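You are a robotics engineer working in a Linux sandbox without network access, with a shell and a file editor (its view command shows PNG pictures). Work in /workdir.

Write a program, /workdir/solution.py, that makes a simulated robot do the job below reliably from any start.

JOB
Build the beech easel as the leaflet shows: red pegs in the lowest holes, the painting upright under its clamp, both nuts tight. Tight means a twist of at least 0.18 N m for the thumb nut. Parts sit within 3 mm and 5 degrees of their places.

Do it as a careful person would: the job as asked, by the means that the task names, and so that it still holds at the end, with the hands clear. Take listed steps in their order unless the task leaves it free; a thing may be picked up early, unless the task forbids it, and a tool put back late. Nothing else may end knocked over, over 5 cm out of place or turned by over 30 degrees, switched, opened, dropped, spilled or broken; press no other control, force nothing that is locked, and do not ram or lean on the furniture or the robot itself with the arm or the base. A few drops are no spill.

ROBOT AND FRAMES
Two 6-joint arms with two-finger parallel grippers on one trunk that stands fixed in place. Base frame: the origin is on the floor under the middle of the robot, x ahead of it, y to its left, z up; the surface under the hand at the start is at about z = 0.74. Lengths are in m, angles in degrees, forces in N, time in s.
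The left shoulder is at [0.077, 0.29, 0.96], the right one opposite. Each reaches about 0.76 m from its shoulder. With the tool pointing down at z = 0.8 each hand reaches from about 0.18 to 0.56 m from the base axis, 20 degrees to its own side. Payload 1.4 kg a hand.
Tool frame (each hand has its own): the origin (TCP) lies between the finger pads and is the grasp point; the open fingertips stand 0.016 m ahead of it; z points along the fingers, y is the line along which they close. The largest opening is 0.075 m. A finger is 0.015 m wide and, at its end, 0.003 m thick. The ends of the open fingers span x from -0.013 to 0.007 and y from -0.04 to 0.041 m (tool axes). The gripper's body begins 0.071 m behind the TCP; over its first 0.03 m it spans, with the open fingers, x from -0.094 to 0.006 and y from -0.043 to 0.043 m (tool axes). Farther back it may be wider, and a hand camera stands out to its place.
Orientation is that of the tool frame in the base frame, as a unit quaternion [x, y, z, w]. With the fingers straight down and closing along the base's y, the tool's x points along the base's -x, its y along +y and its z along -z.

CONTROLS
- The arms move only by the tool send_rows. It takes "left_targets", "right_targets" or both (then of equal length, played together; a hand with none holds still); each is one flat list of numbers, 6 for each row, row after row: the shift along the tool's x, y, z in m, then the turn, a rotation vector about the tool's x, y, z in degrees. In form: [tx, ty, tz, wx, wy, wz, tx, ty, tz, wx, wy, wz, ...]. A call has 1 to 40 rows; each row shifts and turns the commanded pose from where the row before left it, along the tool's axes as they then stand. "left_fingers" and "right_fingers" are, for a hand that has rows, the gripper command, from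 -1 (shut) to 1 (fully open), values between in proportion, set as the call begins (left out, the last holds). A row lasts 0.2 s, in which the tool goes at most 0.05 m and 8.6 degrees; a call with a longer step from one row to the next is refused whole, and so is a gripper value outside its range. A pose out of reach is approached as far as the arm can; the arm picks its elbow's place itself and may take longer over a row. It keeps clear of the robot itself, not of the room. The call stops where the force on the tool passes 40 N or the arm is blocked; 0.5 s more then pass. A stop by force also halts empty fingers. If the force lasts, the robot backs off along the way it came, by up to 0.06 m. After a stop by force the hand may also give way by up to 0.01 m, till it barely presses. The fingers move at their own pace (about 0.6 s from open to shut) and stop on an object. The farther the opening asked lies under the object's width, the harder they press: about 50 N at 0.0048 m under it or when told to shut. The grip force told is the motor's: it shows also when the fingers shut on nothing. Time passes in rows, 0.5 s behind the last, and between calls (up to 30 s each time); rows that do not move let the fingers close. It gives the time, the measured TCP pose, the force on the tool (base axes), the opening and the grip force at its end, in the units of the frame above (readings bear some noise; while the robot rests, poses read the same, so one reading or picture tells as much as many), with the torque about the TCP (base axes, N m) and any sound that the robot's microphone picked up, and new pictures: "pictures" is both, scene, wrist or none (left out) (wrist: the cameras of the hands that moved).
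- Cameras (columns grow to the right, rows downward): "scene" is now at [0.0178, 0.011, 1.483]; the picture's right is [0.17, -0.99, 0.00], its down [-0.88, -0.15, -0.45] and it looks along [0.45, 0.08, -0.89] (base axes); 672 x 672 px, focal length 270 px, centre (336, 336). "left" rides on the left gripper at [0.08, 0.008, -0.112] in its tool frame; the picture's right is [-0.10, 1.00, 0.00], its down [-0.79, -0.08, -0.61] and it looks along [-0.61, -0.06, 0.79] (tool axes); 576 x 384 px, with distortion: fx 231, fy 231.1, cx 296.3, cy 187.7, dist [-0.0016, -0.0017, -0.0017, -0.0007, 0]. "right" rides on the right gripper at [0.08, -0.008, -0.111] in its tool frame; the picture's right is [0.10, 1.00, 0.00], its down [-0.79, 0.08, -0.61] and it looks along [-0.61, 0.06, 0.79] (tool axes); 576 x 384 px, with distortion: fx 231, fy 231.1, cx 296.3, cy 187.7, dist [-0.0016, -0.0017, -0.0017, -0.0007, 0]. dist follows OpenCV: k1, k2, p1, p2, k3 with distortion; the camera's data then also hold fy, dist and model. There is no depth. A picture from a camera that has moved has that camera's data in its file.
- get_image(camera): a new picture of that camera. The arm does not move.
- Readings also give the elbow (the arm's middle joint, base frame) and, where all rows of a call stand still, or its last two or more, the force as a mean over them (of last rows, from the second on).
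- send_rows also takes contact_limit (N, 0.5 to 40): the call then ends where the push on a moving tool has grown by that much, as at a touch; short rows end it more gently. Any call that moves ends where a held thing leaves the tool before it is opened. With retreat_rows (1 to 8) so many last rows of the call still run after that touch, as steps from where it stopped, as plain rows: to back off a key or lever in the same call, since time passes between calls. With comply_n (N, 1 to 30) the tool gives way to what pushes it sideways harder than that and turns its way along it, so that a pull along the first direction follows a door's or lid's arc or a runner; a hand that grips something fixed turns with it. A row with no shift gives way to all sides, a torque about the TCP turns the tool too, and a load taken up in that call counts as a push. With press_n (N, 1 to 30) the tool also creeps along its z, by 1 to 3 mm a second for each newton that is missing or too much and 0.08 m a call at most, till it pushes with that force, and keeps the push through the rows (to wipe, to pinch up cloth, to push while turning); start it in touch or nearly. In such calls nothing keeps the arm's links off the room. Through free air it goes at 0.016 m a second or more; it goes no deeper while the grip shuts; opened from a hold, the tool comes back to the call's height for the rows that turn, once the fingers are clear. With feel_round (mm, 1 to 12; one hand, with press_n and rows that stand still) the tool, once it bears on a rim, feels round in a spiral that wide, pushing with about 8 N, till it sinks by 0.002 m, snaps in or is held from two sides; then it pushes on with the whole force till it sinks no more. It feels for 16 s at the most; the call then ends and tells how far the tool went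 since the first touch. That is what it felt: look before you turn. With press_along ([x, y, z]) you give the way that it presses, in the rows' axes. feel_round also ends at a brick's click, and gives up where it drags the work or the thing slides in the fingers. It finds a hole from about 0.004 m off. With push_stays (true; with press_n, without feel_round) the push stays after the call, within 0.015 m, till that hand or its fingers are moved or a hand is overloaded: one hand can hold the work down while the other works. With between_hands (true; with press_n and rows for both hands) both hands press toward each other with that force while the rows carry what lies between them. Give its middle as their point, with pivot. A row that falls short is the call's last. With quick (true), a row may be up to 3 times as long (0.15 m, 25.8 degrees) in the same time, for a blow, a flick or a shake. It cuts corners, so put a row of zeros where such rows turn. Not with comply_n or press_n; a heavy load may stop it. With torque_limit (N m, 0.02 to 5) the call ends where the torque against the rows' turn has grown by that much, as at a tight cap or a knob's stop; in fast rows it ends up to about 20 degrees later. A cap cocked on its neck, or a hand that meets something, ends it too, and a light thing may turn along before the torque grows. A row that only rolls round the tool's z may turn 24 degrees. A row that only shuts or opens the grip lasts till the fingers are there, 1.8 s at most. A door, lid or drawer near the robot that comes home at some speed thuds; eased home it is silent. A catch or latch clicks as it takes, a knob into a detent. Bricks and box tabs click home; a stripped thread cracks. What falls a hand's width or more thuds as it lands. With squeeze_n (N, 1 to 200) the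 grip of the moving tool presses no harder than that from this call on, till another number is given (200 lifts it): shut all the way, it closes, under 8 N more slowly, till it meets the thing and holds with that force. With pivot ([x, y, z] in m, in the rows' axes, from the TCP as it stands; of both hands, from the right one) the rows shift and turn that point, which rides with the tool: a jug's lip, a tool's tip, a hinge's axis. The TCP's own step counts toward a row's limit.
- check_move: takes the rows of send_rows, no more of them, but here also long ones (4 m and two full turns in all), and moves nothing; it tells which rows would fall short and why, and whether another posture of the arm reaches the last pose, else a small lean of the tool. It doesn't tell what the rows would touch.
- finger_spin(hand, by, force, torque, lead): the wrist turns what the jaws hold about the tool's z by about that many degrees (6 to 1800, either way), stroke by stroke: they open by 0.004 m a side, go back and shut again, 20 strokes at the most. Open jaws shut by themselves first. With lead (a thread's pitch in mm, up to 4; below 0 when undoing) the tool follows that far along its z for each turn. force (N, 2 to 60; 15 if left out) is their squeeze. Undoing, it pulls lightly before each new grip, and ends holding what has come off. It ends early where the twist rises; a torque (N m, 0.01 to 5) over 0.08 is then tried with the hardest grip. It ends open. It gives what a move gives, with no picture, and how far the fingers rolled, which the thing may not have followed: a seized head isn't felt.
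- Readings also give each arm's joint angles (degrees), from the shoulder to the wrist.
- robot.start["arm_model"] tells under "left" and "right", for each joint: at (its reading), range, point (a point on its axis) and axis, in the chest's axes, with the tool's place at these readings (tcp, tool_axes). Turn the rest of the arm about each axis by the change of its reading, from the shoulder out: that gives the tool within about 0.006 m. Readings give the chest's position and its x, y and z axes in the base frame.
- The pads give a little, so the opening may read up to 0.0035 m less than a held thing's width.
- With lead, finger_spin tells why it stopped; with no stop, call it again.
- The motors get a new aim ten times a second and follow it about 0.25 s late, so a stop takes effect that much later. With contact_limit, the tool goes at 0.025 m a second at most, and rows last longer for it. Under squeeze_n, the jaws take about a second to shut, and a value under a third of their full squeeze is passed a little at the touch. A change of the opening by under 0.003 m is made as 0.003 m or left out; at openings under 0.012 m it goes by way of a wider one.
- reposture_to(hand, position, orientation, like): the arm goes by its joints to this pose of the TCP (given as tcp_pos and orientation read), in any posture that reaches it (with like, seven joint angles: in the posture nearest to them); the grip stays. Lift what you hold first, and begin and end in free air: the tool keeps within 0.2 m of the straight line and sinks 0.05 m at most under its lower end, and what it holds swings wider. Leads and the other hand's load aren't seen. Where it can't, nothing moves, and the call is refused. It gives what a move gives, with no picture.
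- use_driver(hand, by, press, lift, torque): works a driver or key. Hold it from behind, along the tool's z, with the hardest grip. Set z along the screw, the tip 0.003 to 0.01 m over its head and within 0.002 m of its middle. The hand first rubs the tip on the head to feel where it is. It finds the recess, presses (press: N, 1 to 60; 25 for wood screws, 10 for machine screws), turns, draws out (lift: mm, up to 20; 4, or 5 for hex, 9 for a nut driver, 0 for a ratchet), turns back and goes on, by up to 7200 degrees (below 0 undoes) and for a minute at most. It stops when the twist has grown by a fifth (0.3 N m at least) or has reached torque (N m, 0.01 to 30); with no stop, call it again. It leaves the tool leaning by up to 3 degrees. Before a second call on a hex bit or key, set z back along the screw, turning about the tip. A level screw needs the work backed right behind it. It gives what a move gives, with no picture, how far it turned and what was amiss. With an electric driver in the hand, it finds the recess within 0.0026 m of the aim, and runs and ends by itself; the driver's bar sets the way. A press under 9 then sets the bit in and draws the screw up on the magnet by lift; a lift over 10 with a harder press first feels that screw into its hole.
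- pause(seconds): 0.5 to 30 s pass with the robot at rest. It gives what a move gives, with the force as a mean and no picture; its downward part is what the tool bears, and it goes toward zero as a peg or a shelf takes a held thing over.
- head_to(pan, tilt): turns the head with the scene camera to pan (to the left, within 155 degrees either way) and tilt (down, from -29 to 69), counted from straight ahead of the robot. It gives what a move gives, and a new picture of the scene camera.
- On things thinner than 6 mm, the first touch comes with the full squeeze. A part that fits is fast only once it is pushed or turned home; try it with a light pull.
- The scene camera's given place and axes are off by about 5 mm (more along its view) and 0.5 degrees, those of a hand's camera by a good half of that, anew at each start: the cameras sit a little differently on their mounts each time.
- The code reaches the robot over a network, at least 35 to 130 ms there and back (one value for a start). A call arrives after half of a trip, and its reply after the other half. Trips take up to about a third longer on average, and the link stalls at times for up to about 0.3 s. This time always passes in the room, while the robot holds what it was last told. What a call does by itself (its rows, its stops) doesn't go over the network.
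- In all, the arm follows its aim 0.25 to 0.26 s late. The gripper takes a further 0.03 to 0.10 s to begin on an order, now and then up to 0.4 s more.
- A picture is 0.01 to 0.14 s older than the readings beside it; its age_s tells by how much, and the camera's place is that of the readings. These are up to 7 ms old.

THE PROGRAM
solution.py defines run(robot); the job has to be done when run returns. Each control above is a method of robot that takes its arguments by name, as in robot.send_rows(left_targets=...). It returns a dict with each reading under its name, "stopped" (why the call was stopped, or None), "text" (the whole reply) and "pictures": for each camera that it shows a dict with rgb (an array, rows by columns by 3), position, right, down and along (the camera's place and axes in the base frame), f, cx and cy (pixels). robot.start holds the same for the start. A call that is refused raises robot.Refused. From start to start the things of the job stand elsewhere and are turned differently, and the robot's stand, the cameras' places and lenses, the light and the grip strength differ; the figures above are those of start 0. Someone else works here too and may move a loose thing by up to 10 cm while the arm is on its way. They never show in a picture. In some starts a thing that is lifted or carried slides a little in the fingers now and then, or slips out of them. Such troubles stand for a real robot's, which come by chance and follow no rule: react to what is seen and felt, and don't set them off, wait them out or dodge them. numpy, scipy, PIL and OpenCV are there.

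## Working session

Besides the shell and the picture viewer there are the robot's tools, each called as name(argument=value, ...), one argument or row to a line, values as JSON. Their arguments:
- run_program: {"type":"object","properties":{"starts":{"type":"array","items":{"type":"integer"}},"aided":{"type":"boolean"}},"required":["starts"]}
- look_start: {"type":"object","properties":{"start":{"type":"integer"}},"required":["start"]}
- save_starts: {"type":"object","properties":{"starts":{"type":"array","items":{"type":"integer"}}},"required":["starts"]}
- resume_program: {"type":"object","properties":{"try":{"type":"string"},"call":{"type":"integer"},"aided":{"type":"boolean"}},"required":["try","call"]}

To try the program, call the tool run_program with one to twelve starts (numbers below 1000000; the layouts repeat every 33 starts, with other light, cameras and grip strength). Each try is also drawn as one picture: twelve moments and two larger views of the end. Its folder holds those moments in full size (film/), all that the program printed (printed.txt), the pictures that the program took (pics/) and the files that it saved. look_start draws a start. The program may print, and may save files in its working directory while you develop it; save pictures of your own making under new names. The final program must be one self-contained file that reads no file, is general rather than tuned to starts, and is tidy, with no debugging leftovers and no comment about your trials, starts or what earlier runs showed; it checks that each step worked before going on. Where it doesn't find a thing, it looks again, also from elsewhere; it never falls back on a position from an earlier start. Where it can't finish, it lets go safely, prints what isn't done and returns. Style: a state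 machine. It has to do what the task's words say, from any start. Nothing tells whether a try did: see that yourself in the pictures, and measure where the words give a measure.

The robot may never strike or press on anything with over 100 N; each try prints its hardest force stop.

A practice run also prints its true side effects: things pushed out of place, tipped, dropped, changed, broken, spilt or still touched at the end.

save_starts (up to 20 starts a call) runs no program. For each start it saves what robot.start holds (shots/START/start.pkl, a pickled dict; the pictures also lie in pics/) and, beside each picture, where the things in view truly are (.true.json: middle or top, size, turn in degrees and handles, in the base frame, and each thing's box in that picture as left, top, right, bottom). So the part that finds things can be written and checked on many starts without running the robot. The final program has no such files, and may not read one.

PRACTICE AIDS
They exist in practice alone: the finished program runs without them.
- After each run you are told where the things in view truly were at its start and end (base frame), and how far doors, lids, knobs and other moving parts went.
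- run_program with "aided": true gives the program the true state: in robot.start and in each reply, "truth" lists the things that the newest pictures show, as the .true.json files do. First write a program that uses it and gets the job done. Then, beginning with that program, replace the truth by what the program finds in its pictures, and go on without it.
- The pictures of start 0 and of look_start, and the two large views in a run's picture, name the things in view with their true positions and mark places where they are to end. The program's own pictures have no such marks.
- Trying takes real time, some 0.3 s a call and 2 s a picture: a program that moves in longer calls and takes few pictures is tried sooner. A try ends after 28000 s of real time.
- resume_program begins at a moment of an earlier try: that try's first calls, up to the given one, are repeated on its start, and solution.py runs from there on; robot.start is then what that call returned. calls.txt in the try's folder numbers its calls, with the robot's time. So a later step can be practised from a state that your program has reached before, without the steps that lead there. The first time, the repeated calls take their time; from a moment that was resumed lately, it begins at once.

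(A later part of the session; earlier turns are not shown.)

```bash
cd /workdir/dev; cat eye.py belief.py space.py
```

```text
# ---------------------------------------------------------------- pictures

LUMA = np.float32([0.3, 0.55, 0.15])


class Picture:
    """One camera picture with its lens."""

    def __init__(self, data):
        self.rgb = np.ascontiguousarray(data['rgb'][:, :, :3]).astype(np.float32)
        self.height, self.width = self.rgb.shape[:2]
        self.f = np.array([data['f'], data.get('fy', data['f'])])
        self.centre = np.array([data['cx'], data['cy']]) - 0.5
        self.dist = np.array(data.get('dist', np.zeros(5)), float)
        axes = Rotation.from_matrix(np.c_[data['right'], data['down'], data['along']]).as_matrix()
        self.read_pose = at(data['position'], axes)
        self.dark = 0.06 * float(self.rgb.mean()) + 2.0

    def project(self, points):
        """Pixels of points given in the camera's frame."""
        p = points[..., :2] / np.maximum(points[..., 2:], 1e-3)
        x, y = p[..., 0], p[..., 1]
        r2 = np.minimum(x * x + y * y, 4.0)
        k1, k2, p1, p2, k3 = self.dist
        radial = 1 + r2 * (k1 + r2 * (k2 + r2 * k3))
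        return np.stack([x * radial + 2 * p1 * x * y + p2 * (r2 + 2 * x * x),
                         y * radial + 2 * p2 * x * y + p1 * (r2 + 2 * y * y)], -1) * self.f + self.centre

    def inside(self, pixels, border=3):
        return ((pixels >= border) & (pixels <= [self.width - 1 - border, self.height - 1 - border])).all(-1)

    def sample(self, pixels, image=None):
        if not pixels.size:
            return np.zeros(pixels.shape[:-1] + (3,), np.float32)
        pixels = pixels.astype(np.float32)
        return cv2.remap(self.rgb if image is None else image, pixels[..., 0], pixels[..., 1], cv2.INTER_LINEAR,
                         borderMode=cv2.BORDER_REPLICATE)

    def tones(self, rgb):
        """Warmth (red against blue) and brightness, both as logarithms."""
        rgb = np.maximum(rgb, 0) + self.dark
        return np.log(rgb[..., 0] / rgb[..., 2]), np.log(rgb @ LUMA)


def cast(things, eye, rays):
    """First meeting of rays with things (shape, pose): distance, normal, surface and the thing's number."""
    n = len(rays)
    distance, normal = np.full(n, np.inf), np.tile(UP, (n, 1))
    surface, owner = np.zeros(n, int), np.full(n, -1)
    for k, (shape, T) in enumerate(things):
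        origin, local = T[:3, :3].T @ (eye - T[:3, 3]), rays @ T[:3, :3]
        with np.errstate(divide='ignore', invalid='ignore'):
            a, b = (shape.lo - 1e-5 - origin) / local, (shape.hi + 1e-5 - origin) / local
        enter, leave = np.minimum(a, b).max(1), np.maximum(a, b).min(1)
        near = np.nonzero((enter <= leave) & (leave > 0) & (enter < distance))[0]
        if len(near):
            d, nrm, s = shape.cast(origin, local[near])
            first = d < distance[near]
            hit = near[first]
            distance[hit], normal[hit], surface[hit], owner[hit] = d[first], nrm[first] @ T[:3, :3].T, s[first], k
    return distance, normal, surface, owner


class Edges:
    """The edge points of some things that a picture should show, and the steps in colour found across each."""

    def __init__(self, picture, camera, things, wanted, spacing=4.0):
        self.picture, self.camera = picture, camera
        eye, f = camera[:3, 3], picture.f[0]
        rows = [np.zeros((0, 11))]
        for k in wanted:
            shape, T = things[k]
            if not shape.lines and not shape.circles:
                continue
            local_eye = apply(inv(T), eye)
            away = max(np.linalg.norm(local_eye - np.clip(local_eye, shape.lo, shape.hi)), 0.06)
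            p, t, e = shape.outline(local_eye, spacing * away / f)
            rows.append(np.c_[apply(T, p), t @ T[:3, :3].T, p, e + 1000 * k, np.full(len(p), k)])
        rows = np.vstack(rows)
        seen = apply(inv(camera), rows[:, :3])
        rows = rows[(seen[:, 2] > 0.02) & picture.inside(picture.project(seen), 4)]
        ray = rows[:, :3] - eye
        away = np.linalg.norm(ray, axis=1)
        across = np.cross(ray, rows[:, 3:6]) / away[:, None]
        broad = np.linalg.norm(across, axis=1)
        across = unit(across)
        depth = ray @ camera[:3, 2]
        aside = across * (1.5 * depth / f)[:, None]
        met = cast(things, eye, unit(np.vstack([ray, ray - aside, ray + aside])))
        distance, normal, surface, owner = [m.reshape(3, len(rows), *m.shape[1:]) for m in met]
        front = (owner[1:] != rows[:, 10]) & (distance[1:] < away - 0.004)
        warmth, light = WARMTH[surface[1:]], BRIGHTNESS[surface[1:]] + 0.5 * (normal[1:, :, 2] - 1)
        alike = (surface[1] == surface[2]) & ((normal[1] * normal[2]).sum(1) > 0.93)
        keep = ((distance[0] > away - 0.0006) & (broad > 0.25) & ~front.any(0) & ~alike
                & (owner[1:] == rows[:, 10]).any(0))
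        rows, self.warmth, self.light = rows[keep], warmth[:, keep], light[:, keep]
        self.point, self.local = rows[:, :3], rows[:, 6:9]
        with np.errstate(invalid='ignore'):
            bold = (np.abs(np.diff(self.warmth, axis=0)) > 0.7) | (np.abs(np.diff(self.light, axis=0)) > 0.7)
        self.plain = np.where(bold[0], 1.0, 0.35)
        self.edge, self.thing = rows[:, 9].astype(int), rows[:, 10].astype(int)
        self.pixel = self.pixels(self.point)
        along = unit(self.pixels(self.point + 1e-4 * rows[:, 3:6]) - self.pixel)
        self.normal = along[:, ::-1] * [1, -1]
        self.gain = np.stack([((self.pixels(self.point + 1e-5 * e) - self.pixel) * self.normal).sum(1) / 1e-5
                              for e in np.eye(3)], 1)
        side = np.sign((self.gain * across[keep]).sum(1))[:, None]
        self.normal, self.gain = self.normal * side, self.gain * side

    def pixels(self, points):
        return self.picture.project(apply(inv(self.camera), points))

    def search(self, reach):
        """Scores the colour steps within reach pixels of each point against the step expected there."""
        t = np.arange(-2 * int(reach) - 6, 2 * int(reach) + 7) / 2.0
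        line = self.pixel[:, None] + t[:, None] * self.normal[:, None]
        along = (self.normal[:, ::-1] * [1, -1])[:, None]
        rgb = sum(self.picture.sample(line + s * along) for s in (-1.2, 0.0, 1.2)) / 3
        slope = (rgb[:, 6:-4] - rgb[:, 4:-6]) + 0.7 * (rgb[:, 7:-3] - rgb[:, 3:-7])
        slope = np.linalg.norm(slope + 0.7 * slope.mean(-1, keepdims=True), axis=-1)
        a, b, c = slope[:, :-2], slope[:, 1:-1], slope[:, 2:]
        peak = (b > a) & (b >= c) & self.picture.inside(line[:, 6:-6], 2)
        place = t[6:-6] + 0.25 * (a - c) / np.minimum(a - 2 * b + c, -1e-6)
        before = self.picture.tones((rgb[:, 1:-11] + rgb[:, 2:-10] + rgb[:, 3:-9]) / 3)
        after = self.picture.tones((rgb[:, 9:-3] + rgb[:, 10:-2] + rgb[:, 11:-1]) / 3)
        warmer, brighter = after[0] - before[0], after[1] - before[1]
        want_warmer, want_brighter = [(v[1] - v[0])[:, None] for v in (self.warmth, self.light)]
        with np.errstate(invalid='ignore', divide='ignore'):
            by_colour = np.clip(warmer / want_warmer * 2.2 - 0.2, 0, 1)
            by_light = np.where(np.abs(want_brighter) > 0.22, np.clip(brighter * np.sign(want_brighter) / 0.2 - 0.2, 0, 1),
                                0.6 * np.clip(np.hypot(brighter, 0.5 * warmer) / 0.2 - 0.3, 0, 1))
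            score = np.where(np.abs(want_warmer) > 0.7, by_colour, by_light)
            for tone, want in zip((before[0], after[0]), self.warmth):
                score = score * np.nan_to_num(np.clip((0.95 - np.abs(tone - want[:, None])) / 0.35, 0, 1), nan=1.0)
        strongest = maximum_filter1d(b, 9, axis=1)
        score = np.where(peak, score * np.clip(2.5 * b / (strongest + 1e-6) - 1.25, 0, 1), 0.0)
        best = np.argsort(-score, axis=1)[:, :min(8, 2 + int(reach) // 3)]
        self.score, self.place = np.take_along_axis(score, best, 1), np.take_along_axis(place, best, 1)
        self.place = np.where(self.score > 0, self.place, 0.0)
        return self

    def match(self, moved, width):
        """For points moved by so many pixels: where their edges lie, and how sure that is (0 to 1)."""
        like = self.score * np.exp(-0.5 * ((self.place - moved[:, None]) / width) ** 2)
        sharp = like ** 3
        sure = like.max(1)
        return (sharp * self.place).sum(1) / (sharp.sum(1) + 1e-30), sure


# ---------------------------------------------------------------- what is known, and how well
# One Kalman filter holds the errors of the joint readings, the cameras' mounts and the parts' poses.

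def spread(shift_mm, turn_degrees):
    return np.r_[np.ones(3) * shift_mm * MM, np.radians(np.ones(3) * turn_degrees)]


def on_table(shift_mm, turn_degrees):
    return spread((shift_mm, shift_mm, 0.05), (0.05, 0.05, turn_degrees))


class Belief:
    def __init__(self):
        self.mean, self.covariance = np.zeros(0), np.zeros((0, 0))

    def grow(self, n):
        self.mean, self.covariance = np.pad(self.mean, (0, n)), np.pad(self.covariance, (0, n))
        return np.arange(len(self.mean) - n, len(self.mean))

    def fade(self, slots, keep, noise):
        """Keeps a share of what is known of some numbers and adds noise to them."""
        scale = np.ones(len(self.mean))
        scale[slots] = keep
        self.mean = self.mean * scale
        self.covariance = self.covariance * np.outer(scale, scale)
        self.covariance[slots, slots] += np.square(noise)

    def root(self):
        values, vectors = np.linalg.eigh(self.covariance)
        return vectors * np.sqrt(np.maximum(values, 0))


class Frame:
    """A pose within a parent frame (or in the base frame), uncertain by a twist about a pivot."""

    def __init__(self, belief):
        self.belief, self.slots = belief, belief.grow(6)
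        self.parent, self.nominal, self.pivot, self.spread = None, SAME, np.zeros(3), np.zeros(6)

    def fix(self, parent, nominal, doubt, pivot=None):
        self.parent, self.nominal, self.spread = parent, nominal, doubt
        self.pivot = nominal[:3, 3] if pivot is None else pivot
        self.belief.fade(self.slots, 0, doubt)
        return self

    def stir(self, doubt):
        self.belief.fade(self.slots, 1, doubt)

    def local(self):
        return about(self.pivot, twisted(self.belief.mean[self.slots])) @ self.nominal

    def pose(self):
        return self.parent.pose() @ self.local() if self.parent else self.local()

    def jacobian(self):
        """How each number of the state moves this frame, as twists about the base's origin."""
        J = self.parent.jacobian() if self.parent else np.zeros((6, len(self.belief.mean)))
        T = self.parent.pose() if self.parent else SAME
        axes, pivot = T[:3, :3], apply(T, self.pivot + self.belief.mean[self.slots[:3]])
        J[:, self.slots] = np.block([[axes, np.cross(pivot, axes.T).T], [np.zeros((3, 3)), axes]])
        return J


class Tool:
    """A hand's true frame: its joint readings are off by a steady part and by one that changes as it moves."""
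    STEADY = np.radians([1.7, 1.8, 1.8, 1.8, 1.8, 1.8])
    CHANGING = np.radians([0.25, 0.25, 0.3, 0.35, 0.35, 0.4])

    def __init__(self, belief, hand, readings):
        self.belief, self.hand, self.readings = belief, hand, readings
        self.steady, self.changing = belief.grow(6), belief.grow(6)
        belief.fade(self.steady, 0, self.STEADY)
        belief.fade(self.changing, 0, self.CHANGING)

    def moved(self, readings):
        keep = math.exp(-max(norm(readings - self.readings) - 0.1, 0) / 25)
        self.belief.fade(self.changing, keep, self.CHANGING * math.sqrt(1 - keep * keep))
        self.readings = readings

    def play(self):
        return 0.6 * self.STEADY

    def stir(self, doubt):
        self.belief.fade(self.steady, 1, doubt)

    def offset(self):
        return np.degrees(self.belief.mean[self.steady] + self.belief.mean[self.changing])

    def angles(self):
        return self.readings + self.offset()

    def pose(self):
        return fk(self.hand, self.angles())

    def jacobian(self):
        J = np.zeros((6, len(self.belief.mean)))
        J[:, self.steady] = J[:, self.changing] = joint_twists(self.hand, self.angles())
        return J


class Fit:
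    """Moves the state so that the edges of some things fall on the edges in a picture.

    The scenery is a function that gives all things as (shape, pose, frame); the chosen frames are fitted.
    """

    def __init__(self, picture, camera, scenery, chosen):
        self.picture, self.camera, self.scenery, self.chosen = picture, camera, scenery, chosen
        self.belief = belief = camera.belief
        prior, root = belief.mean, belief.root()
        self.step, self.information, doubt = np.zeros(len(prior)), np.eye(len(prior)), None
        for _ in range(6):
            edges, rows = self.edges(7.0 if doubt is None or doubt > 3 else 4.0)
            if len(rows) < 5:
                break
            rows = rows @ root
            now = float(np.percentile(norm(rows), 85))
            doubt = now if doubt is None else min(now, doubt)
            moved = self.improve(edges, rows, doubt, doubt / now)
            belief.mean = prior + root @ self.step
            if doubt < 1.0 and moved < 0.6:
                break
            doubt = max(doubt / 3, min(moved / 4, doubt * 0.9))
        self.mean, self.covariance = belief.mean, root @ np.linalg.solve(self.information, root.T)
        self.seen, self.support = self.judge()
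        belief.mean = prior

    def edges(self, spacing):
        things = self.scenery()
        wanted = [k for k, thing in enumerate(things) if thing[2] in self.chosen]
        edges = Edges(self.picture, self.camera.pose(), [thing[:2] for thing in things], wanted, spacing)
        self.owners = [thing[2] for thing in things]
        rows, own = np.zeros((len(edges.point), len(self.belief.mean))), self.camera.jacobian()
        for k in np.unique(edges.thing):
            its = edges.thing == k
            gain = edges.gain[its]
            rows[its] = np.c_[gain, np.cross(edges.point[its], gain)] @ (things[k][2].jacobian() - own)
        return edges, rows

    def improve(self, edges, rows, doubt, share):
        """One round: a sampled search where the doubt (pixels) is large, then weighted least squares."""
        reach, width = int(np.clip(3 * doubt + 3, 4, 48)), float(np.clip(doubt / 3, 0.9, 5.0))
        edges.search(reach)
        change = self.sample(edges, rows, reach, width, share) if doubt > 1.5 else np.zeros(len(self.step))
        _, edge, count = np.unique(edges.edge, return_inverse=True, return_counts=True)
        bias = 0.15 ** 2 + (0.12 * MM * norm(edges.gain)) ** 2
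        for width in (width * 1.3, width, width, width):
            found, sure = edges.match(rows @ change, width)
            weight = sure / ((0.45 * width) ** 2 + count[edge] * (bias + (0.25 * (width - 0.9)) ** 2))
            self.information = np.eye(len(change)) + (rows.T * weight) @ rows
            change = np.linalg.solve(self.information, (rows.T * weight) @ found - self.step)
        self.step = self.step + change
        return float(np.percentile(np.abs(rows @ change), 90))

    def sample(self, edges, rows, reach, width, share):
        values, vectors = np.linalg.eigh(rows.T @ rows / len(rows))
        modes = vectors[:, -int(np.clip((np.sqrt(np.abs(values)) * share > 0.25 * width).sum(), 1, 6)):]
        moves = (rows @ modes)[::len(rows) // 500 + 1].astype(np.float32)
        grid = np.arange(-2 * reach, 2 * reach + 1) / 2
        like = (edges.score[..., None] * np.exp(-0.5 * ((edges.place[..., None] - grid) / width) ** 2)).max(1)
        like = like[::len(rows) // 500 + 1]
        random = np.random.default_rng(0)
        mean, covariance = np.zeros(modes.shape[1]), np.eye(modes.shape[1]) * share ** 2 * 1.3
        for _ in range(4):
            tried = np.vstack([mean, random.multivariate_normal(mean, covariance, 700)]).astype(np.float32)
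            index = np.clip(np.rint(2 * tried @ moves.T).astype(int) + 2 * reach, 0, 4 * reach)
            score = like[np.arange(len(like)), index].mean(1) - 0.004 * ((tried + self.step @ modes) ** 2).sum(1)
            best = tried[np.argsort(-score)[:20]]
            mean, covariance = best[0], np.atleast_2d(np.cov(best.T)) * 1.2 + 1e-9 * np.eye(len(mean))
        return modes @ mean

    def judge(self):
        """For each chosen frame: how many edge points should show, and what share of them does."""
        edges, _ = self.edges(4.0)
        sure = edges.search(3).match(np.zeros(len(edges.point)), 1.0)[1]
        seen, support = {}, {}
        for frame in self.chosen:
            its = np.isin(edges.thing, [k for k, owner in enumerate(self.owners) if owner is frame])
            seen[frame] = float(edges.plain[its].sum())
            support[frame] = float(sure[its] @ edges.plain[its] / (seen[frame] + 1e-9))
        self.final = edges
        return seen, support

    def total(self):
        return sum(self.support[frame] * self.seen[frame] for frame in self.chosen)

    def surprise(self):
        return float(self.step @ self.step)

    def accept(self):
        self.belief.mean, self.belief.covariance = self.mean, self.covariance


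# ---------------------------------------------------------------- room to move
# The robot and what it carries are balls (x, y, z, radius); obstacles are boxes.

FAR = 0.05
ROBOT_BOXES = [(-80, 165, -410, 410, 820, 890), (-50, 50, -50, 50, 890, 1600)]


def steps(a, b, stride):
    return np.linspace(a, b, max(2, math.ceil(abs(b - a) / stride) + 1))


def finger_balls():
    balls = []
    for z in np.r_[16, 11, 6, 0:-67:-7.3]:
        back, outside = [np.interp(-z, -FINGER_Z, side) for side in (FINGER_BACK, FINGER_OUTSIDE)]
        radius = float(np.clip(-z / 15, 0, 2))
        balls += [(x, y, z, radius) for x in steps(back, FINGER_FRONT, 9) for y in (0, outside)]
        balls += [(x, outside / 2, z, radius) for x in (back, FINGER_FRONT) if outside > 10]
    return np.array(balls) * MM


def palm_balls(hand):
    balls = [(x, y, -74, 13) for x in steps(-83, -5, 12) for y in steps(-32, 32, 12)]
    balls += [(-80, 0, -94, 20), (86, 8 * SIDE[hand], -119, 20)] + [(-44, 0, z, 33) for z in (-100, -122, -144, -166)]
    return np.array(balls + [(x, 8 * SIDE[hand], -125, 8) for x in steps(-15, 70, 9)]) * MM


FINGER_BALLS = finger_balls()
PALM_BALLS = {hand: palm_balls(hand) for hand in HANDS}
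LINK_BALLS = {0: np.array([(0, 0, z, 0.042) for z in steps(0.1, 0.22, 0.04)] + [(0, 0, 0.264, 0.06)]),
              1: np.array([(-0.06, 0, z, 0.04) for z in steps(0.02, 0.245, 0.035)]),
              2: np.array([(-0.06, 0, 0.074, 0.042), (-0.05, 0, 0.03, 0.036)])}


def hand_balls(hand, opening):
    finger = FINGER_BALLS + [0, opening / 2, 0, 0]
    return np.vstack([finger, finger * [1, -1, 1, 1], PALM_BALLS[hand]])


def part_balls(kind, stride=0.009):
    """Points along the edges of a part's bulk."""
    points = []
    for box in kind.bulk:
        for k in range(3):
            points += list(itertools.product(*[steps(*box[i], stride) if i == k else box[i] for i in range(3)]))
    return np.pad(np.array(points), ((0, 0), (0, 1)))


def carried(T, balls):
    centres = apply(T, balls[:, :3])
    return np.concatenate([centres, np.broadcast_to(balls[:, 3:], centres.shape[:-1] + (1,))], -1)


def arm_balls(frames):
    return np.concatenate([carried(frames[k], balls) for k, balls in LINK_BALLS.items()], -2)


def whole_arm(hand, q):
    frames = link_frames(hand, q)
    return np.vstack([carried(frames[-1], hand_balls(hand, FULL_OPENING)[::5]), arm_balls(frames)])


class Obstacles:
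    """Boxes, each with its owner."""

    def __init__(self):
        self.boxes = []

    def add(self, T, bulk, owner=None, round=False):
        for box in bulk:
            centre, half = T @ at(box.mean(1)), (box[:, 1] - box[:, 0]) / 2
            reach = np.abs(centre[:3, :3]) @ half + FAR
            self.boxes.append((inv(centre), half, round, centre[:3, 3] - reach, centre[:3, 3] + reach, owner))
        return self

    def add_part(self, kind, T, owner=None):
        return self.add(T, kind.bulk, owner, kind.round)

    def distances(self, balls):
        """For a stack of sets of balls, the distance of each set from each box, up to FAR."""
        result = np.full((len(balls), len(self.boxes)), FAR)
        columns = np.ascontiguousarray(np.moveaxis(balls, -1, 0), np.float32)
        low, high = (columns[:3] - columns[3]).min(2).T, (columns[:3] + columns[3]).max(2).T
        for k, (into, half, round, box_low, box_high, _) in enumerate(self.boxes):
            near = np.nonzero(((low < box_high) & (high > box_low)).all(1))[0]
            if len(near):
                some = columns[:, near].reshape(4, -1)
                p = np.abs(np.float32(into[:3, :3]) @ some[:3] + np.float32(into[:3, 3:]))
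                if round:
                    p[0], p[1] = np.hypot(p[0], p[1]), 0
                p -= np.float32(half[:, None])
                inside = np.minimum(np.maximum(np.maximum(p[0], p[1]), p[2]), 0)
                outside = np.sqrt(np.square(np.maximum(p, 0)).sum(0))
                result[near, k] = np.minimum((inside + outside - some[3]).reshape(len(near), -1).min(1), FAR)
        return result

    def clearance(self, balls):
        return self.distances(balls).min(1, initial=FAR)

    def touched(self, balls, margin):
        near = self.distances(balls).min(0) < margin
        return list(dict.fromkeys(box[-1] for box, hit in zip(self.boxes, near) if hit))


ROBOT = Obstacles().add(SAME, np.array(ROBOT_BOXES).reshape(-1, 3, 2) * MM + np.array([-0.008, 0.008]))


def over_table(balls, table_z=TABLE_Z):
    return (balls[..., 2] - balls[..., 3]).min(-1) - table_z


class Space:
    """How much room one arm has, with a given grip and load, among obstacles and beside the other arm."""

    def __init__(self, hand, opening, obstacles, load=None, other=None):
        self.hand, self.obstacles, self.other = hand, obstacles, other
        self.balls = hand_balls(hand, opening)
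        if load is not None:
            self.balls = np.vstack([self.balls, load])

    def bodies(self, q):
        frames = link_frames(self.hand, q)
        return carried(frames[-1], self.balls), arm_balls(frames)

    def clearance(self, q, table_weight=1.0):
        if len(q) > 200:
            return np.concatenate([self.clearance(q[i:i + 200], table_weight) for i in range(0, len(q), 200)])
        hand, arm = self.bodies(q)
        room = [over_table(hand) * table_weight] + [o.clearance(balls) for o in (self.obstacles, ROBOT) for balls in (hand, arm)]
        coarse = np.concatenate([hand[:, ::4], hand[:, 2 * len(FINGER_BALLS):][:, :len(PALM_BALLS[self.hand])], arm], 1)
        room.append(self.apart(coarse[:, :-arm.shape[1]], np.array([[*SHOULDER[self.hand], 0.09]])))
        if self.other is not None:
            room.append(self.apart(coarse, self.other) - 0.015)
        return np.min(room, 0)

    @staticmethod
    def apart(balls, others):
        square = (np.square(balls[..., :3]).sum(-1)[..., None] + np.square(others[:, :3]).sum(-1)
                  - 2 * balls[..., :3] @ others[:, :3].T)
        return (np.sqrt(np.maximum(square, 0)) - balls[..., 3:] - others[:, 3]).min((1, 2))

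    def path(self, start, goal, offset):
        """Joint waypoints from start to goal that keep well clear, or None."""
        ends = np.array([start, goal])
        room_at_ends = np.minimum(self.clearance(ends), 0.03) - 0.002
        weight = np.array([1.3, 1.3, 1.0, 0.7, 0.6, 0.4])
        low, high = np.maximum(ends.min(0) - 45, LIMITS[:, 0] + offset + [0, 0, 8, 3, 14, 3]), \
            np.minimum(ends.max(0) + 45, LIMITS[:, 1] + offset - [0, 0, 3, 3, 14, 3])
        random = np.random.default_rng(0)

        def free_share(a, b, wanted):
            share = np.linspace(0, 1, int(norm((b - a) * weight) / 2.0) + 2)[1:]
            q = a + (b - a) * share[:, None]
            needed = (room_at_ends + 0.0012 * np.maximum(norm((q[:, None] - ends) * weight) - 3, 0)).min(1)
            blocked = np.nonzero(self.clearance(q) < np.minimum(needed, wanted))[0]
            return 1.0 if not len(blocked) else 0.0 if blocked[0] < 2 else share[blocked[0] - 2]

        def extend(tree, target, wanted):
            nearest = min(tree, key=lambda way: norm((way[-1] - target) * weight))
            share = free_share(nearest[-1], target, wanted)
            if share > 0:
                tree.append(nearest + [nearest[-1] + (target - nearest[-1]) * share])
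            return share

        def shorten(way, wanted):
            for _ in range(30 if len(way) > 2 else 0):
                i, j = sorted(random.integers(0, len(way) - 1, 2))
                a, b = [way[k] + (way[k + 1] - way[k]) * random.uniform() for k in (i, j)]
                if i < j and free_share(a, b, wanted) == 1:
                    way = way[:i + 1] + [a, b] + way[j + 1:]
            kept = [0]
            while kept[-1] < len(way) - 1:
                kept.append(next((j for j in range(len(way) - 1, kept[-1] + 1, -1)
                                  if free_share(way[kept[-1]], way[j], wanted) == 1), kept[-1] + 1))
            return [way[k] for k in kept]

        for wanted, tries in ((0.028, 150), (0.014, 400)):
            trees = [[start]], [[goal]]
            if free_share(start, goal, wanted) == 1:
                return [start, goal]
            for n in range(tries):
                one, two = trees[n % 2], trees[1 - n % 2]
                target = random.uniform(low, high)
                if n % 4 < 2:
                    target = np.clip(one[random.integers(len(one))][-1] + random.normal(0, 12, 6), low, high)
                if extend(one, target, wanted) > 0 and extend(two, one[-1][-1], wanted) == 1:
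                    return shorten(trees[0][-1] + trees[1][-1][-2::-1], wanted)
        return None
```

```bash
cd /workdir/dev; cat world.py finder.py
```

```text
# ---------------------------------------------------------------- the world as believed

CELL = 0.0025
MAP = np.stack(np.broadcast_arrays(np.arange(0.1, 1.0, CELL)[:, None], np.arange(-0.8, 0.8, CELL), TABLE_Z), -1)


def read_pose(reply, hand):
    return at(reply[hand + '_tcp_pos'], Rotation.from_quat(reply[hand + '_orientation']).as_matrix())


def read_angles(reply, hand):
    """The six joint readings, with their rounding evened out by the read pose."""
    q = np.array(reply[hand + '_joint angles'])[[0, 1, 3, 4, 5, 6]]
    T, J = fk(hand, q), joint_twists(hand, q)
    J = np.vstack([T[:3, :3].T @ (J[:3] + np.cross(J[3:].T, T[:3, 3]).T), T[:3, :3].T @ J[3:]])
    weight = np.repeat([3.5, 0.9], 3)
    wanted = np.r_[twist(T, read_pose(reply, hand)) * weight, np.zeros(6)]
    return q + np.degrees(np.linalg.lstsq(np.vstack([J * weight[:, None], np.eye(6)]), wanted, rcond=None)[0])


class Part(Frame):
    """One part: loose on the table, in a hand or built in, once it has been found."""

    def __init__(self, belief, kind):
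        super().__init__(belief)
        self.kind, self.found, self.seat = kind, False, None

    def lay(self, T, doubt):
        self.found, self.seat = True, None
        self.fix(None, T, doubt, apply(T, self.kind.shape.middle))

    def middle(self):
        return apply(self.pose(), self.kind.shape.middle)

    def play(self):
        """How far the part may be shifted unnoticed: in the fingers, on the table or in its seat."""
        if isinstance(self.parent, Tool):
            return spread((3, self.kind.give, 3), (self.kind.give, 5, self.kind.give))
        return spread(1.5, 2) if self.parent else on_table(5, 0 if self.kind.round else 3)

    def loose(self):
        return self.found and self.seat is None and self.parent is None


class World:
    def __init__(self, start):
        self.belief = Belief()
        self.tools = {hand: Tool(self.belief, hand, read_angles(start, hand)) for hand in HANDS}
        self.opening = {hand: start[hand + '_opening'] for hand in HANDS}
        self.cameras = {'scene': Frame(self.belief)}
        for hand in HANDS:
            mount = inv(read_pose(start, hand)) @ Picture(start['pictures'][hand]).read_pose
            self.cameras[hand] = Frame(self.belief).fix(self.tools[hand], mount, spread(2.2, 0.3))
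        self.parts = [Part(self.belief, kind) for kind in KINDS.values() for _ in kind.seats]
        self.sill = self.parts[0]
        self.furniture = Obstacles()
        self.table = np.minimum(0.15 - np.abs(MAP[..., 0] - 0.48), 0.45 - np.abs(MAP[..., 1]))

    def table_room(self, points):
        """How far points lie within the edges of the table's free top."""
        cells = np.clip(np.rint((points - MAP[0, 0])[..., :2] / CELL), 0, np.subtract(self.table.shape, 1)).astype(int)
        return self.table[cells[..., 0], cells[..., 1]]

    def read(self, reply):
        for hand in HANDS:
            self.tools[hand].moved(read_angles(reply, hand))
            self.opening[hand] = reply[hand + '_opening']

    def aim_head(self, picture):
        self.cameras['scene'].fix(None, picture.read_pose, spread(5, 0.5))

    def jolt(self, drift):
        """Notes that the easel has been dragged by about so much, and that its joints may have given."""
        drift = drift * [1, 1, 0]
        self.sill.nominal, self.sill.pivot = at(drift) @ self.sill.nominal, self.sill.pivot + drift
        self.sill.stir(on_table(2, 1.2))
        for part in self.parts[1:]:
            if part.seat is not None:
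                self.belief.fade(part.slots, 0.7, 0.7 * part.kind.play)

    def swivel(self, point, degrees):
        """Notes that the easel may have turned by about so much round an upright axis through a point."""
        turn = np.zeros(len(self.belief.mean))
        turn[self.sill.slots] = np.r_[np.cross(UP, self.sill.pose()[:3, 3] - point), UP] * math.radians(degrees)
        self.belief.covariance = self.belief.covariance + np.outer(turn, turn)
        self.jolt(np.zeros(3))

    def held(self, hand):
        return next((part for part in self.parts if part.found and part.parent is self.tools[hand]), None)

    def scenery(self):
        things = [(TABLE, shift(z=TABLE_Z), None)]
        things += [(part.kind.shape, part.pose(), part) for part in self.parts if part.found]
        for hand, tool in self.tools.items():
            T, pad = tool.pose(), shift(y=self.opening[hand] / 2)
            things += [(FINGER, T @ pad, tool), (FINGER, T @ MIRROR @ pad, tool), (PALM, T, None)]
        return things

    def fit(self, picture, camera, chosen, loosened=()):
        """Fits the chosen frames, allowing that some (frame, times its play) have been shifted."""
        covariance = self.belief.covariance
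        for frame, scale in loosened:
            frame.stir(scale * frame.play())
        fit = Fit(picture, self.cameras[camera], self.scenery, chosen)
        self.belief.covariance = covariance
        return fit

    def look(self, picture, camera):
        """Learns from a picture; gives, for each part in view, the share of its edges that were found."""
        chosen = [part for part in self.parts if part.found]
        fit, loosened = self.fit(picture, camera, chosen), []
        if camera in HANDS and fit.total() < 0.65 * sum(fit.seen.values()):
            other = self.fit(picture, camera, chosen, [(self.tools[camera], 1)])
            if other.total() > 1.2 * fit.total() + 3:
                fit, loosened = other, [(self.tools[camera], 1)]
        for part, scale in itertools.product(chosen, (1, 3.5)):
            watched = scale == 1 and (part.parent and part.seat is None or part is self.sill)
            if fit.seen[part] > 8 and fit.support[part] < (0.93 if watched else 0.5 if scale == 1 or not part.loose() else 0):
                other = self.fit(picture, camera, chosen, loosened + [(part, scale)])
                gain = other.total() - fit.total() - 0.5 * max(other.surprise() - fit.surprise(), 0)
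                if gain > 2 + 0.04 * scale * fit.seen[part] and other.support[part] > 0.4:
                    fit, loosened = other, loosened + [(part, scale)]
        support = {part: fit.support[part] for part in chosen if fit.seen[part] > 8}
        if min(support.values(), default=1) < 0.25:
            fit = self.fit(picture, camera, [part for part in chosen if support.get(part, 1) >= 0.25], loosened)
        fit.accept()
        return support


# ---------------------------------------------------------------- finding things on the table
# A surface's looks are its red, green and blue as shares of the table's, on top faces and on sides.

LOOKS_OF = {'table': [(1, 1, 1), (1, 1, 1)], 'unknown': [(1.5, 0.9, 0.65), (1.5, 1.1, 1.0)],
            'beech': [(2.05, 1.05, 0.63), (1.1, 0.58, 0.35)], 'walnut': [(1.3, 0.62, 0.47), (0.6, 0.31, 0.25)],
            'red': [(1.7, 0.52, 0.42), (1.3, 0.42, 0.34)], 'black': [(0.58, 0.42, 0.41), (0.3, 0.26, 0.26)],
            'hole': [(0.6, 0.3, 0.15), (0.6, 0.3, 0.15)], 'brass': [(1.4, 0.7, 0.28), (1.2, 0.6, 0.25)],
            'steel': [(1.15, 0.89, 0.88), (0.68, 0.68, 0.68)], 'canvas': [(2.3, 1.66, 1.52), (1.65, 1.24, 1.12)],
            'meadow': [(0.9, 0.8, 0.45), (0.7, 0.62, 0.36)], 'trees': [(1.8, 1.45, 1.35), (1.4, 1.13, 1.05)],
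            'sky': [(2.3, 1.75, 1.7), (1.8, 1.38, 1.33)]}
MARGIN = 14
TO_TINT = np.float32([[0.25, 0.5, 0.25], [1.0, 0, -1.0], [1.2, -2.4, 1.2]]).T
TINTS = (np.float32([LOOKS_OF[name] for name in SURFACES]) - 1) @ TO_TINT


def ways_up(kind):
    """The axes that may point up when a part lies on the table, the usual one first."""
    size = kind.shape.hi - kind.shape.lo
    axes = [tuple(np.eye(3)[k] * s + 0.0) for k in (2, 0, 1) for s in (1, -1) if size[k] < (0.03 if kind.name == 'cup' else 0.105) or k == 0 and kind.round]
    kept = [upward_axis(kind.rest)]
    for up in axes:
        if (np.abs(kind.spins[:, :3, :3] @ up - np.array(kept)[:, None]).max(-1) > 0.01).all():
            kept.append(up)
    return kept


@functools.cache
def probes_of(name, up):
    """Points on the top faces of a lying part, their surfaces, and points on the table around it."""
    kind, T = KINDS[name], resting(KINDS[name], up)
    line = np.arange(-kind.shape.radius - 0.008, kind.shape.radius + 0.008, MM)
    floor = np.stack(np.broadcast_arrays(line[:, None], line, TABLE_Z), -1)
    eye = np.array([0, 0, 20.0])
    distance, _, surface, owner = cast([(kind.shape, T)], eye, unit(floor.reshape(-1, 3) - eye))
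    inside = (owner == 0).reshape(floor.shape[:2]).astype(np.uint8)
    within, beyond = [cv2.distanceTransform(mask, cv2.DIST_L2, 5).ravel() for mask in (inside, 1 - inside)]
    random = np.random.default_rng(0)
    top, around = [random.permutation(np.nonzero(mask)[0])[:count]
                   for mask, count in ((within > 2, 64), (np.abs(beyond - 5) < 1, 40))]
    points = floor.reshape(-1, 3).copy()
    points[top, 2] = eye[2] - distance[top]
    return points[top], surface[top], points[around]


def distance_to(mask):
    return cv2.distanceTransform(np.uint8(mask == 0), cv2.DIST_L2, 5) * CELL


def hull_of(mask):
    filled = np.zeros(mask.shape, np.uint8)
    return (cv2.fillConvexPoly(filled, cv2.convexHull(cv2.findNonZero(np.uint8(mask))), 1) if mask.any() else filled) > 0


class TopView:
    """A picture laid flat on the table's plane; what known things hide is left out."""

    def __init__(self, picture, camera, things, balls, table):
        self.eye = eye = camera[:3, 3]
        self.rays = unit(MAP - eye)
        seen = apply(inv(camera), MAP)
        pixels = picture.project(seen)
        self.in_view = picture.inside(pixels) & (seen[..., 2] > 0.3 * norm(seen))
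        hidden = np.zeros(MAP.shape[:2], np.uint8)
        for shape, T in things:
            window, _, _, covered = self.render(shape, T)
            hidden[window] |= covered
        for ball in balls[balls[:, 2] < eye[2] - 0.1]:
            radius = (ball[3] + 0.02) * (eye[2] - TABLE_Z) / (eye[2] - ball[2]) / CELL
            cv2.circle(hidden, tuple(int(v) for v in self.cells(ball[:3])[::-1]), int(radius), 1, -1)
        self.visible = self.in_view & (cv2.dilate(hidden, np.ones((3, 3))) == 0)
        rgb = picture.sample(pixels) + picture.dark
        hue = np.log(rgb[..., :1] / rgb[..., 1:]).sum(-1)
        known = self.visible & (table > 0.01)
        usual = np.percentile(hue[known], 35) if known.any() else 0.0
        self.bare = self.visible & (np.abs(hue - usual) < 0.25)
        weighted = cv2.resize(np.dstack([rgb, np.ones_like(hue)]) * self.bare[..., None], None, None, 0.125, 0.125, cv2.INTER_AREA)
        weighted = cv2.resize(cv2.GaussianBlur(weighted, (0, 0), 3) + 0.01 * weighted.mean((0, 1)) + 1e-9, hue.shape[::-1])
        self.tint = cv2.GaussianBlur((rgb * weighted[..., 3:] / weighted[..., :3] - 1) @ TO_TINT, (0, 0), 0.8)
        self.padded = np.pad(np.dstack([self.tint, np.ones_like(hue)]) * self.visible[..., None], [(MARGIN, MARGIN)] * 2 + [(0, 0)])
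        self.focal, self.likeness = picture.f[0], {}
        self.top = hull_of(distance_to(~self.bare) > 0.015) | (table > 0)
        self.near_table = self.visible & (distance_to(distance_to(self.bare) > 0.1) > 0.1)

    def cells(self, points):
        """Where points appear on the map."""
        scale = (self.eye[2] - TABLE_Z) / np.maximum(self.eye[2] - points[..., 2:], 0.01)
        return (self.eye[:2] + (points[..., :2] - self.eye[:2]) * scale - MAP[0, 0, :2]) / CELL

    def render(self, shape, T):
        """The window of the map around a thing, and in it: its surfaces, its sides, and its outline filled."""
        cells = self.cells(apply(T, corners(np.c_[shape.lo, shape.hi].ravel())))
        low, high = [np.clip(v, 0, MAP.shape[:2]).astype(int) for v in (cells.min(0) - 4, cells.max(0) + 5)]
        window = slice(low[0], high[0]), slice(low[1], high[1])
        rays = self.rays[window]
        _, normal, surface, owner = cast([(shape, T)], self.eye, rays.reshape(-1, 3))
        return window, *[a.reshape(rays.shape[:2]) for a in (surface, normal[:, 2] < 0.7, owner == 0)]

    def like(self, surface):
        """How much each cell looks like the top of a surface; where it is hidden, nothing speaks for or against."""
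        if surface not in self.likeness:
            least = [0.3, 0.1, 0.1] if TINTS[surface, 0].any() else [0.5, 0.25, 0.25]
            width = np.maximum(0.4 * norm(TINTS[surface, 0]), np.float32(least))
            like = np.exp(-0.5 * np.square((self.tint - TINTS[surface, 0]) / width).sum(-1))
            self.likeness[surface] = np.where(self.visible, like, np.float32(0.35))
        return self.likeness[surface]

    def score(self, probes, places, count=None):
        """A quick rating of places (x, y, turn in rad) by the first so many probes."""
        def lookup(surface, points):
            cos, sin = np.cos(places[:, 2:]), np.sin(places[:, 2:])
            x, y, z = np.float32(points.T)
            scale = np.float32((self.eye[2] - TABLE_Z) / (self.eye[2] - z) / CELL)
            eye, origin = np.float32(self.eye), np.float32((self.eye - MAP[0, 0]) / CELL)
            return cv2.remap(self.like(surface), (places[:, 1:2] - eye[1] + sin * x + cos * y) * scale + origin[1],
                             (places[:, :1] - eye[0] + cos * x - sin * y) * scale + origin[0], cv2.INTER_LINEAR)

        top, surfaces, around = [p[:count] for p in probes]
        raised = around + UP * (probes[0][:, 2].max() - TABLE_Z)
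        inside = sum(lookup(s, top[surfaces == s]).sum(1) for s in np.unique(surfaces)) / len(top)
        return inside * (0.4 + 0.6 * np.maximum(*[lookup(SURFACE_ID['table'], p) for p in (around, raised)]).mean(1))

    def proposals(self, kind, up):
        """The likeliest poses of a part that lies with some axis up."""
        probes = top, surfaces, _ = probes_of(kind.name, up)
        surface, size = np.bincount(surfaces).argmax(), norm(top[:, :2]).max()
        turns = np.zeros(1) if kind.round and up[2] else steps(0, 2 * math.pi, 0.005 / size)[1:]
        area = self.near_table & (distance_to(self.top) < 0.02 + top[:, 2].max() - TABLE_Z)
        cells = MAP[::2, ::2][((self.like(surface) > 0.3) & area)[::2, ::2]]
        random = np.random.default_rng(0)
        cells, places = random.permutation(cells)[:4000], []
        for anchor in top[surfaces == surface][:2]:
            spot = self.eye + (cells - self.eye) * (self.eye[2] - anchor[2]) / (self.eye[2] - TABLE_Z)
            middle = spot[:, None, :2] - apply(rz(np.degrees(turns)), anchor)[:, :2]
            places.append(np.dstack([middle, np.broadcast_to(turns, middle.shape[:2])]).reshape(-1, 3))
        places = np.float32(np.vstack(places))
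        for count, kept in ((6, 20000), (None, 3000)) if len(places) else ():
            scores = np.concatenate([self.score(probes, some, count) for some in np.array_split(places, len(places) // 20000 + 1)])
            places = places[np.argsort(-scores)[:kept]]
        poses = []
        while len(places) and len(poses) < 20:
            best = places[0]
            places = places[(norm(places[:, :2] - best[:2]) > max(0.6 * size, 0.02)) | (np.abs(np.cos(places[:, 2] - best[2])) < 0.8)]
            for width in (0.003, 0.0015, 0.0007):
                tried = np.float32(np.vstack([best, best + random.normal(0, width, (80, 3)) * [1, 1, (len(turns) > 1) / size]]))
                best = tried[self.score(probes, tried).argmax()]
            for turn in (0, 180)[:len(turns)]:
                poses.append(self.centred(kind, shift(*best[:2]) @ rz(math.degrees(best[2]) + turn) @ resting(kind, up)))
        return poses

    def paint(self, kind, T):
        """The window around a part, its outline filled, and the tints that it should give there."""
        window, surface, side, covered = self.render(kind.shape, T)
        tints = TINTS[surface, side.astype(int)] * covered[..., None]
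        blur = math.hypot(0.8, 0.5 * norm(T[:3, 3] - self.eye) / self.focal / CELL)
        return window, covered, cv2.GaussianBlur(tints, (0, 0), blur) if covered.any() else tints

    def centred(self, kind, T):
        """The pose shifted on the table to where the part explains most."""
        window, covered, wanted = self.paint(kind, T)
        if not covered.any():
            return T
        wide = tuple(slice(w.start, w.stop + 2 * MARGIN) for w in window)
        gain = cv2.matchTemplate(self.padded[wide], np.dstack([2 * wanted, -0.7 * np.square(wanted).sum(-1)]), cv2.TM_CCORR)
        gain = cv2.resize(gain, None, None, 5, 5, cv2.INTER_CUBIC)
        move = ((np.array(np.unravel_index(gain.argmax(), gain.shape)) - 2) / 5 - MARGIN) * CELL
        return shift(*move * (self.eye[2] - T[2, 3] - 0.01) / (self.eye[2] - TABLE_Z)) @ T

    def rate(self, kind, T):
        """How much of the picture a part at a pose explains, that as a share of its due, and its share in sight."""
        window, covered, wanted = self.paint(kind, T)
        visible = self.visible[window]
        if (covered & visible).sum() < 10:
            return 0.0, 0.0, 0.0
        near = visible & (cv2.dilate(np.uint8(covered), np.ones((3, 3))) > 0)
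        weight = [0.35 if kind.shape.surface == 'steel' else 1, 1, 1]
        tint, wanted = self.tint[window][near] * weight, wanted[near] * weight
        rest = np.square(tint - wanted).sum()
        return np.square(tint).sum() - rest, 1 - rest / np.square(wanted).sum(), visible[covered].mean()

    def cover(self, kind, T):
        window, _, _, covered = self.render(kind.shape, T)
        mask = np.zeros(MAP.shape[:2], bool)
        mask[window] = covered
        return mask


class Finder:
    """Finds the parts, the table's free top and the other things on it."""
    LIKELY = {'beech': 0.84, 'walnut': 0.8, 'red': 0.7, 'black': 0.86, 'canvas': 0.7, 'steel': 0.5}

    def __init__(self, world):
        self.world = world

    def view(self, picture, camera, without=()):
        world = self.world
        things = [(shape, T) for shape, T, frame in world.scenery()[1:] if frame not in without] + [(PLATE, SAME)]
        balls = [whole_arm(hand, world.tools[hand].angles()) for hand in HANDS if hand != camera]
        return TopView(picture, world.cameras[camera].pose(), things, np.vstack(balls), world.table)

    def check(self, picture, camera, parts, strict=False):
        """Counts as lost those of some loose parts whose places are in sight and do not show them."""
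        view = self.view(picture, camera, parts)
        for part in parts:
            _, quality, in_sight = view.rate(part.kind, part.pose())
            steep = unit(view.eye - part.middle())[2] > 0.55
            part.found = in_sight < 0.5 or not steep or quality > self.LIKELY[part.kind.shape.surface] - (0.05 if strict else 0.35)

    def lost(self):
        return [part for part in self.world.parts if not part.found]

    def find(self, picture, camera, overturned):
        """Gives the lost parts the places that explain the picture best; tells whether any was found."""
        lost, view, options = self.lost(), self.view(picture, camera), []
        for kind in dict.fromkeys(part.kind for part in lost):
            for k, up in enumerate(ways_up(kind)[:None if overturned else 1]):
                for T in view.proposals(kind, up):
                    gain, quality, in_sight = view.rate(kind, T)
                    if quality > self.LIKELY[kind.shape.surface] and in_sight > 0.55 and self.possible(kind, T):
                        options.append((gain * quality ** 4 * (1 - 0.05 * (k > 0)), quality, kind, T))
        taken = np.zeros(MAP.shape[:2], bool)
        for _, quality, kind, T in sorted(options, key=lambda option: -option[0]):
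            part, cover = next((part for part in lost if part.kind is kind and not part.found), None), view.cover(kind, T)
            if part and taken[cover].mean() < 0.3:
                taken |= cover
                part.lay(T, on_table(2.5, 0 if kind.round and abs(T[2, 2]) > 0.9 else 0.15 / kind.shape.radius))
                part.quality = quality
        return taken.any()

    def possible(self, kind, T):
        """Whether a part can lie at a pose: not far off, and not within the other things on the table."""
        middle = apply(T, kind.shape.middle)
        return middle[0] < 0.78 and self.world.furniture.clearance(np.r_[middle, 0][None, None])[0] > 0

    def map_table(self, picture):
        """Takes the table's bare top as free room, and what else stands on it as obstacles."""
        world = self.world
        view = self.view(picture, 'scene', world.parts)
        free = view.bare.copy()
        for part in world.parts:
            if part.found:
                free |= cv2.dilate(view.cover(part.kind, part.pose()).astype(np.uint8), np.ones((5, 5))) > 0
        free = cv2.morphologyEx(free.astype(np.uint8), cv2.MORPH_OPEN, np.ones((3, 3)))
        labels = cv2.connectedComponents(free)[1]
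        free = (labels == np.bincount(labels[world.table > 0], minlength=2)[1:].argmax() + 1).astype(np.uint8)
        free = cv2.morphologyEx(free, cv2.MORPH_CLOSE, np.ones((7, 7)))
        world.table = distance_to(free == 0) - distance_to(free)
        others = cv2.morphologyEx(((free == 0) & hull_of(free) & view.visible).astype(np.uint8), cv2.MORPH_OPEN, np.ones((9, 9)))
        world.furniture = Obstacles()
        for column in range(0, MAP.shape[1], 20):
            rows = np.nonzero(others[:, column:column + 20].any(1))[0]
            if len(rows):
                self.add_obstacle(view, free[:, column:column + 20].all(1), rows[0], column)

    def add_obstacle(self, view, free, row, column):
        """A stepped block from where a thing stands, as high as the strip of the table that it hides allows."""
        (near, right, _), behind = MAP[row, column], np.nonzero(free[row:])[0]
        depth = behind[0] * CELL if len(behind) else 0.4
        height = min((view.eye[2] - TABLE_Z) * depth / (near + depth - view.eye[0]), 0.28)
        boxes = [[(near + k * 0.035, near + min(depth, 0.25)), (right, right + 20 * CELL), (0, min(0.095 * (k + 1), height))]
                 for k in range(math.ceil(height / 0.095))]
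        self.world.furniture.add(shift(z=TABLE_Z), np.array(boxes))
```

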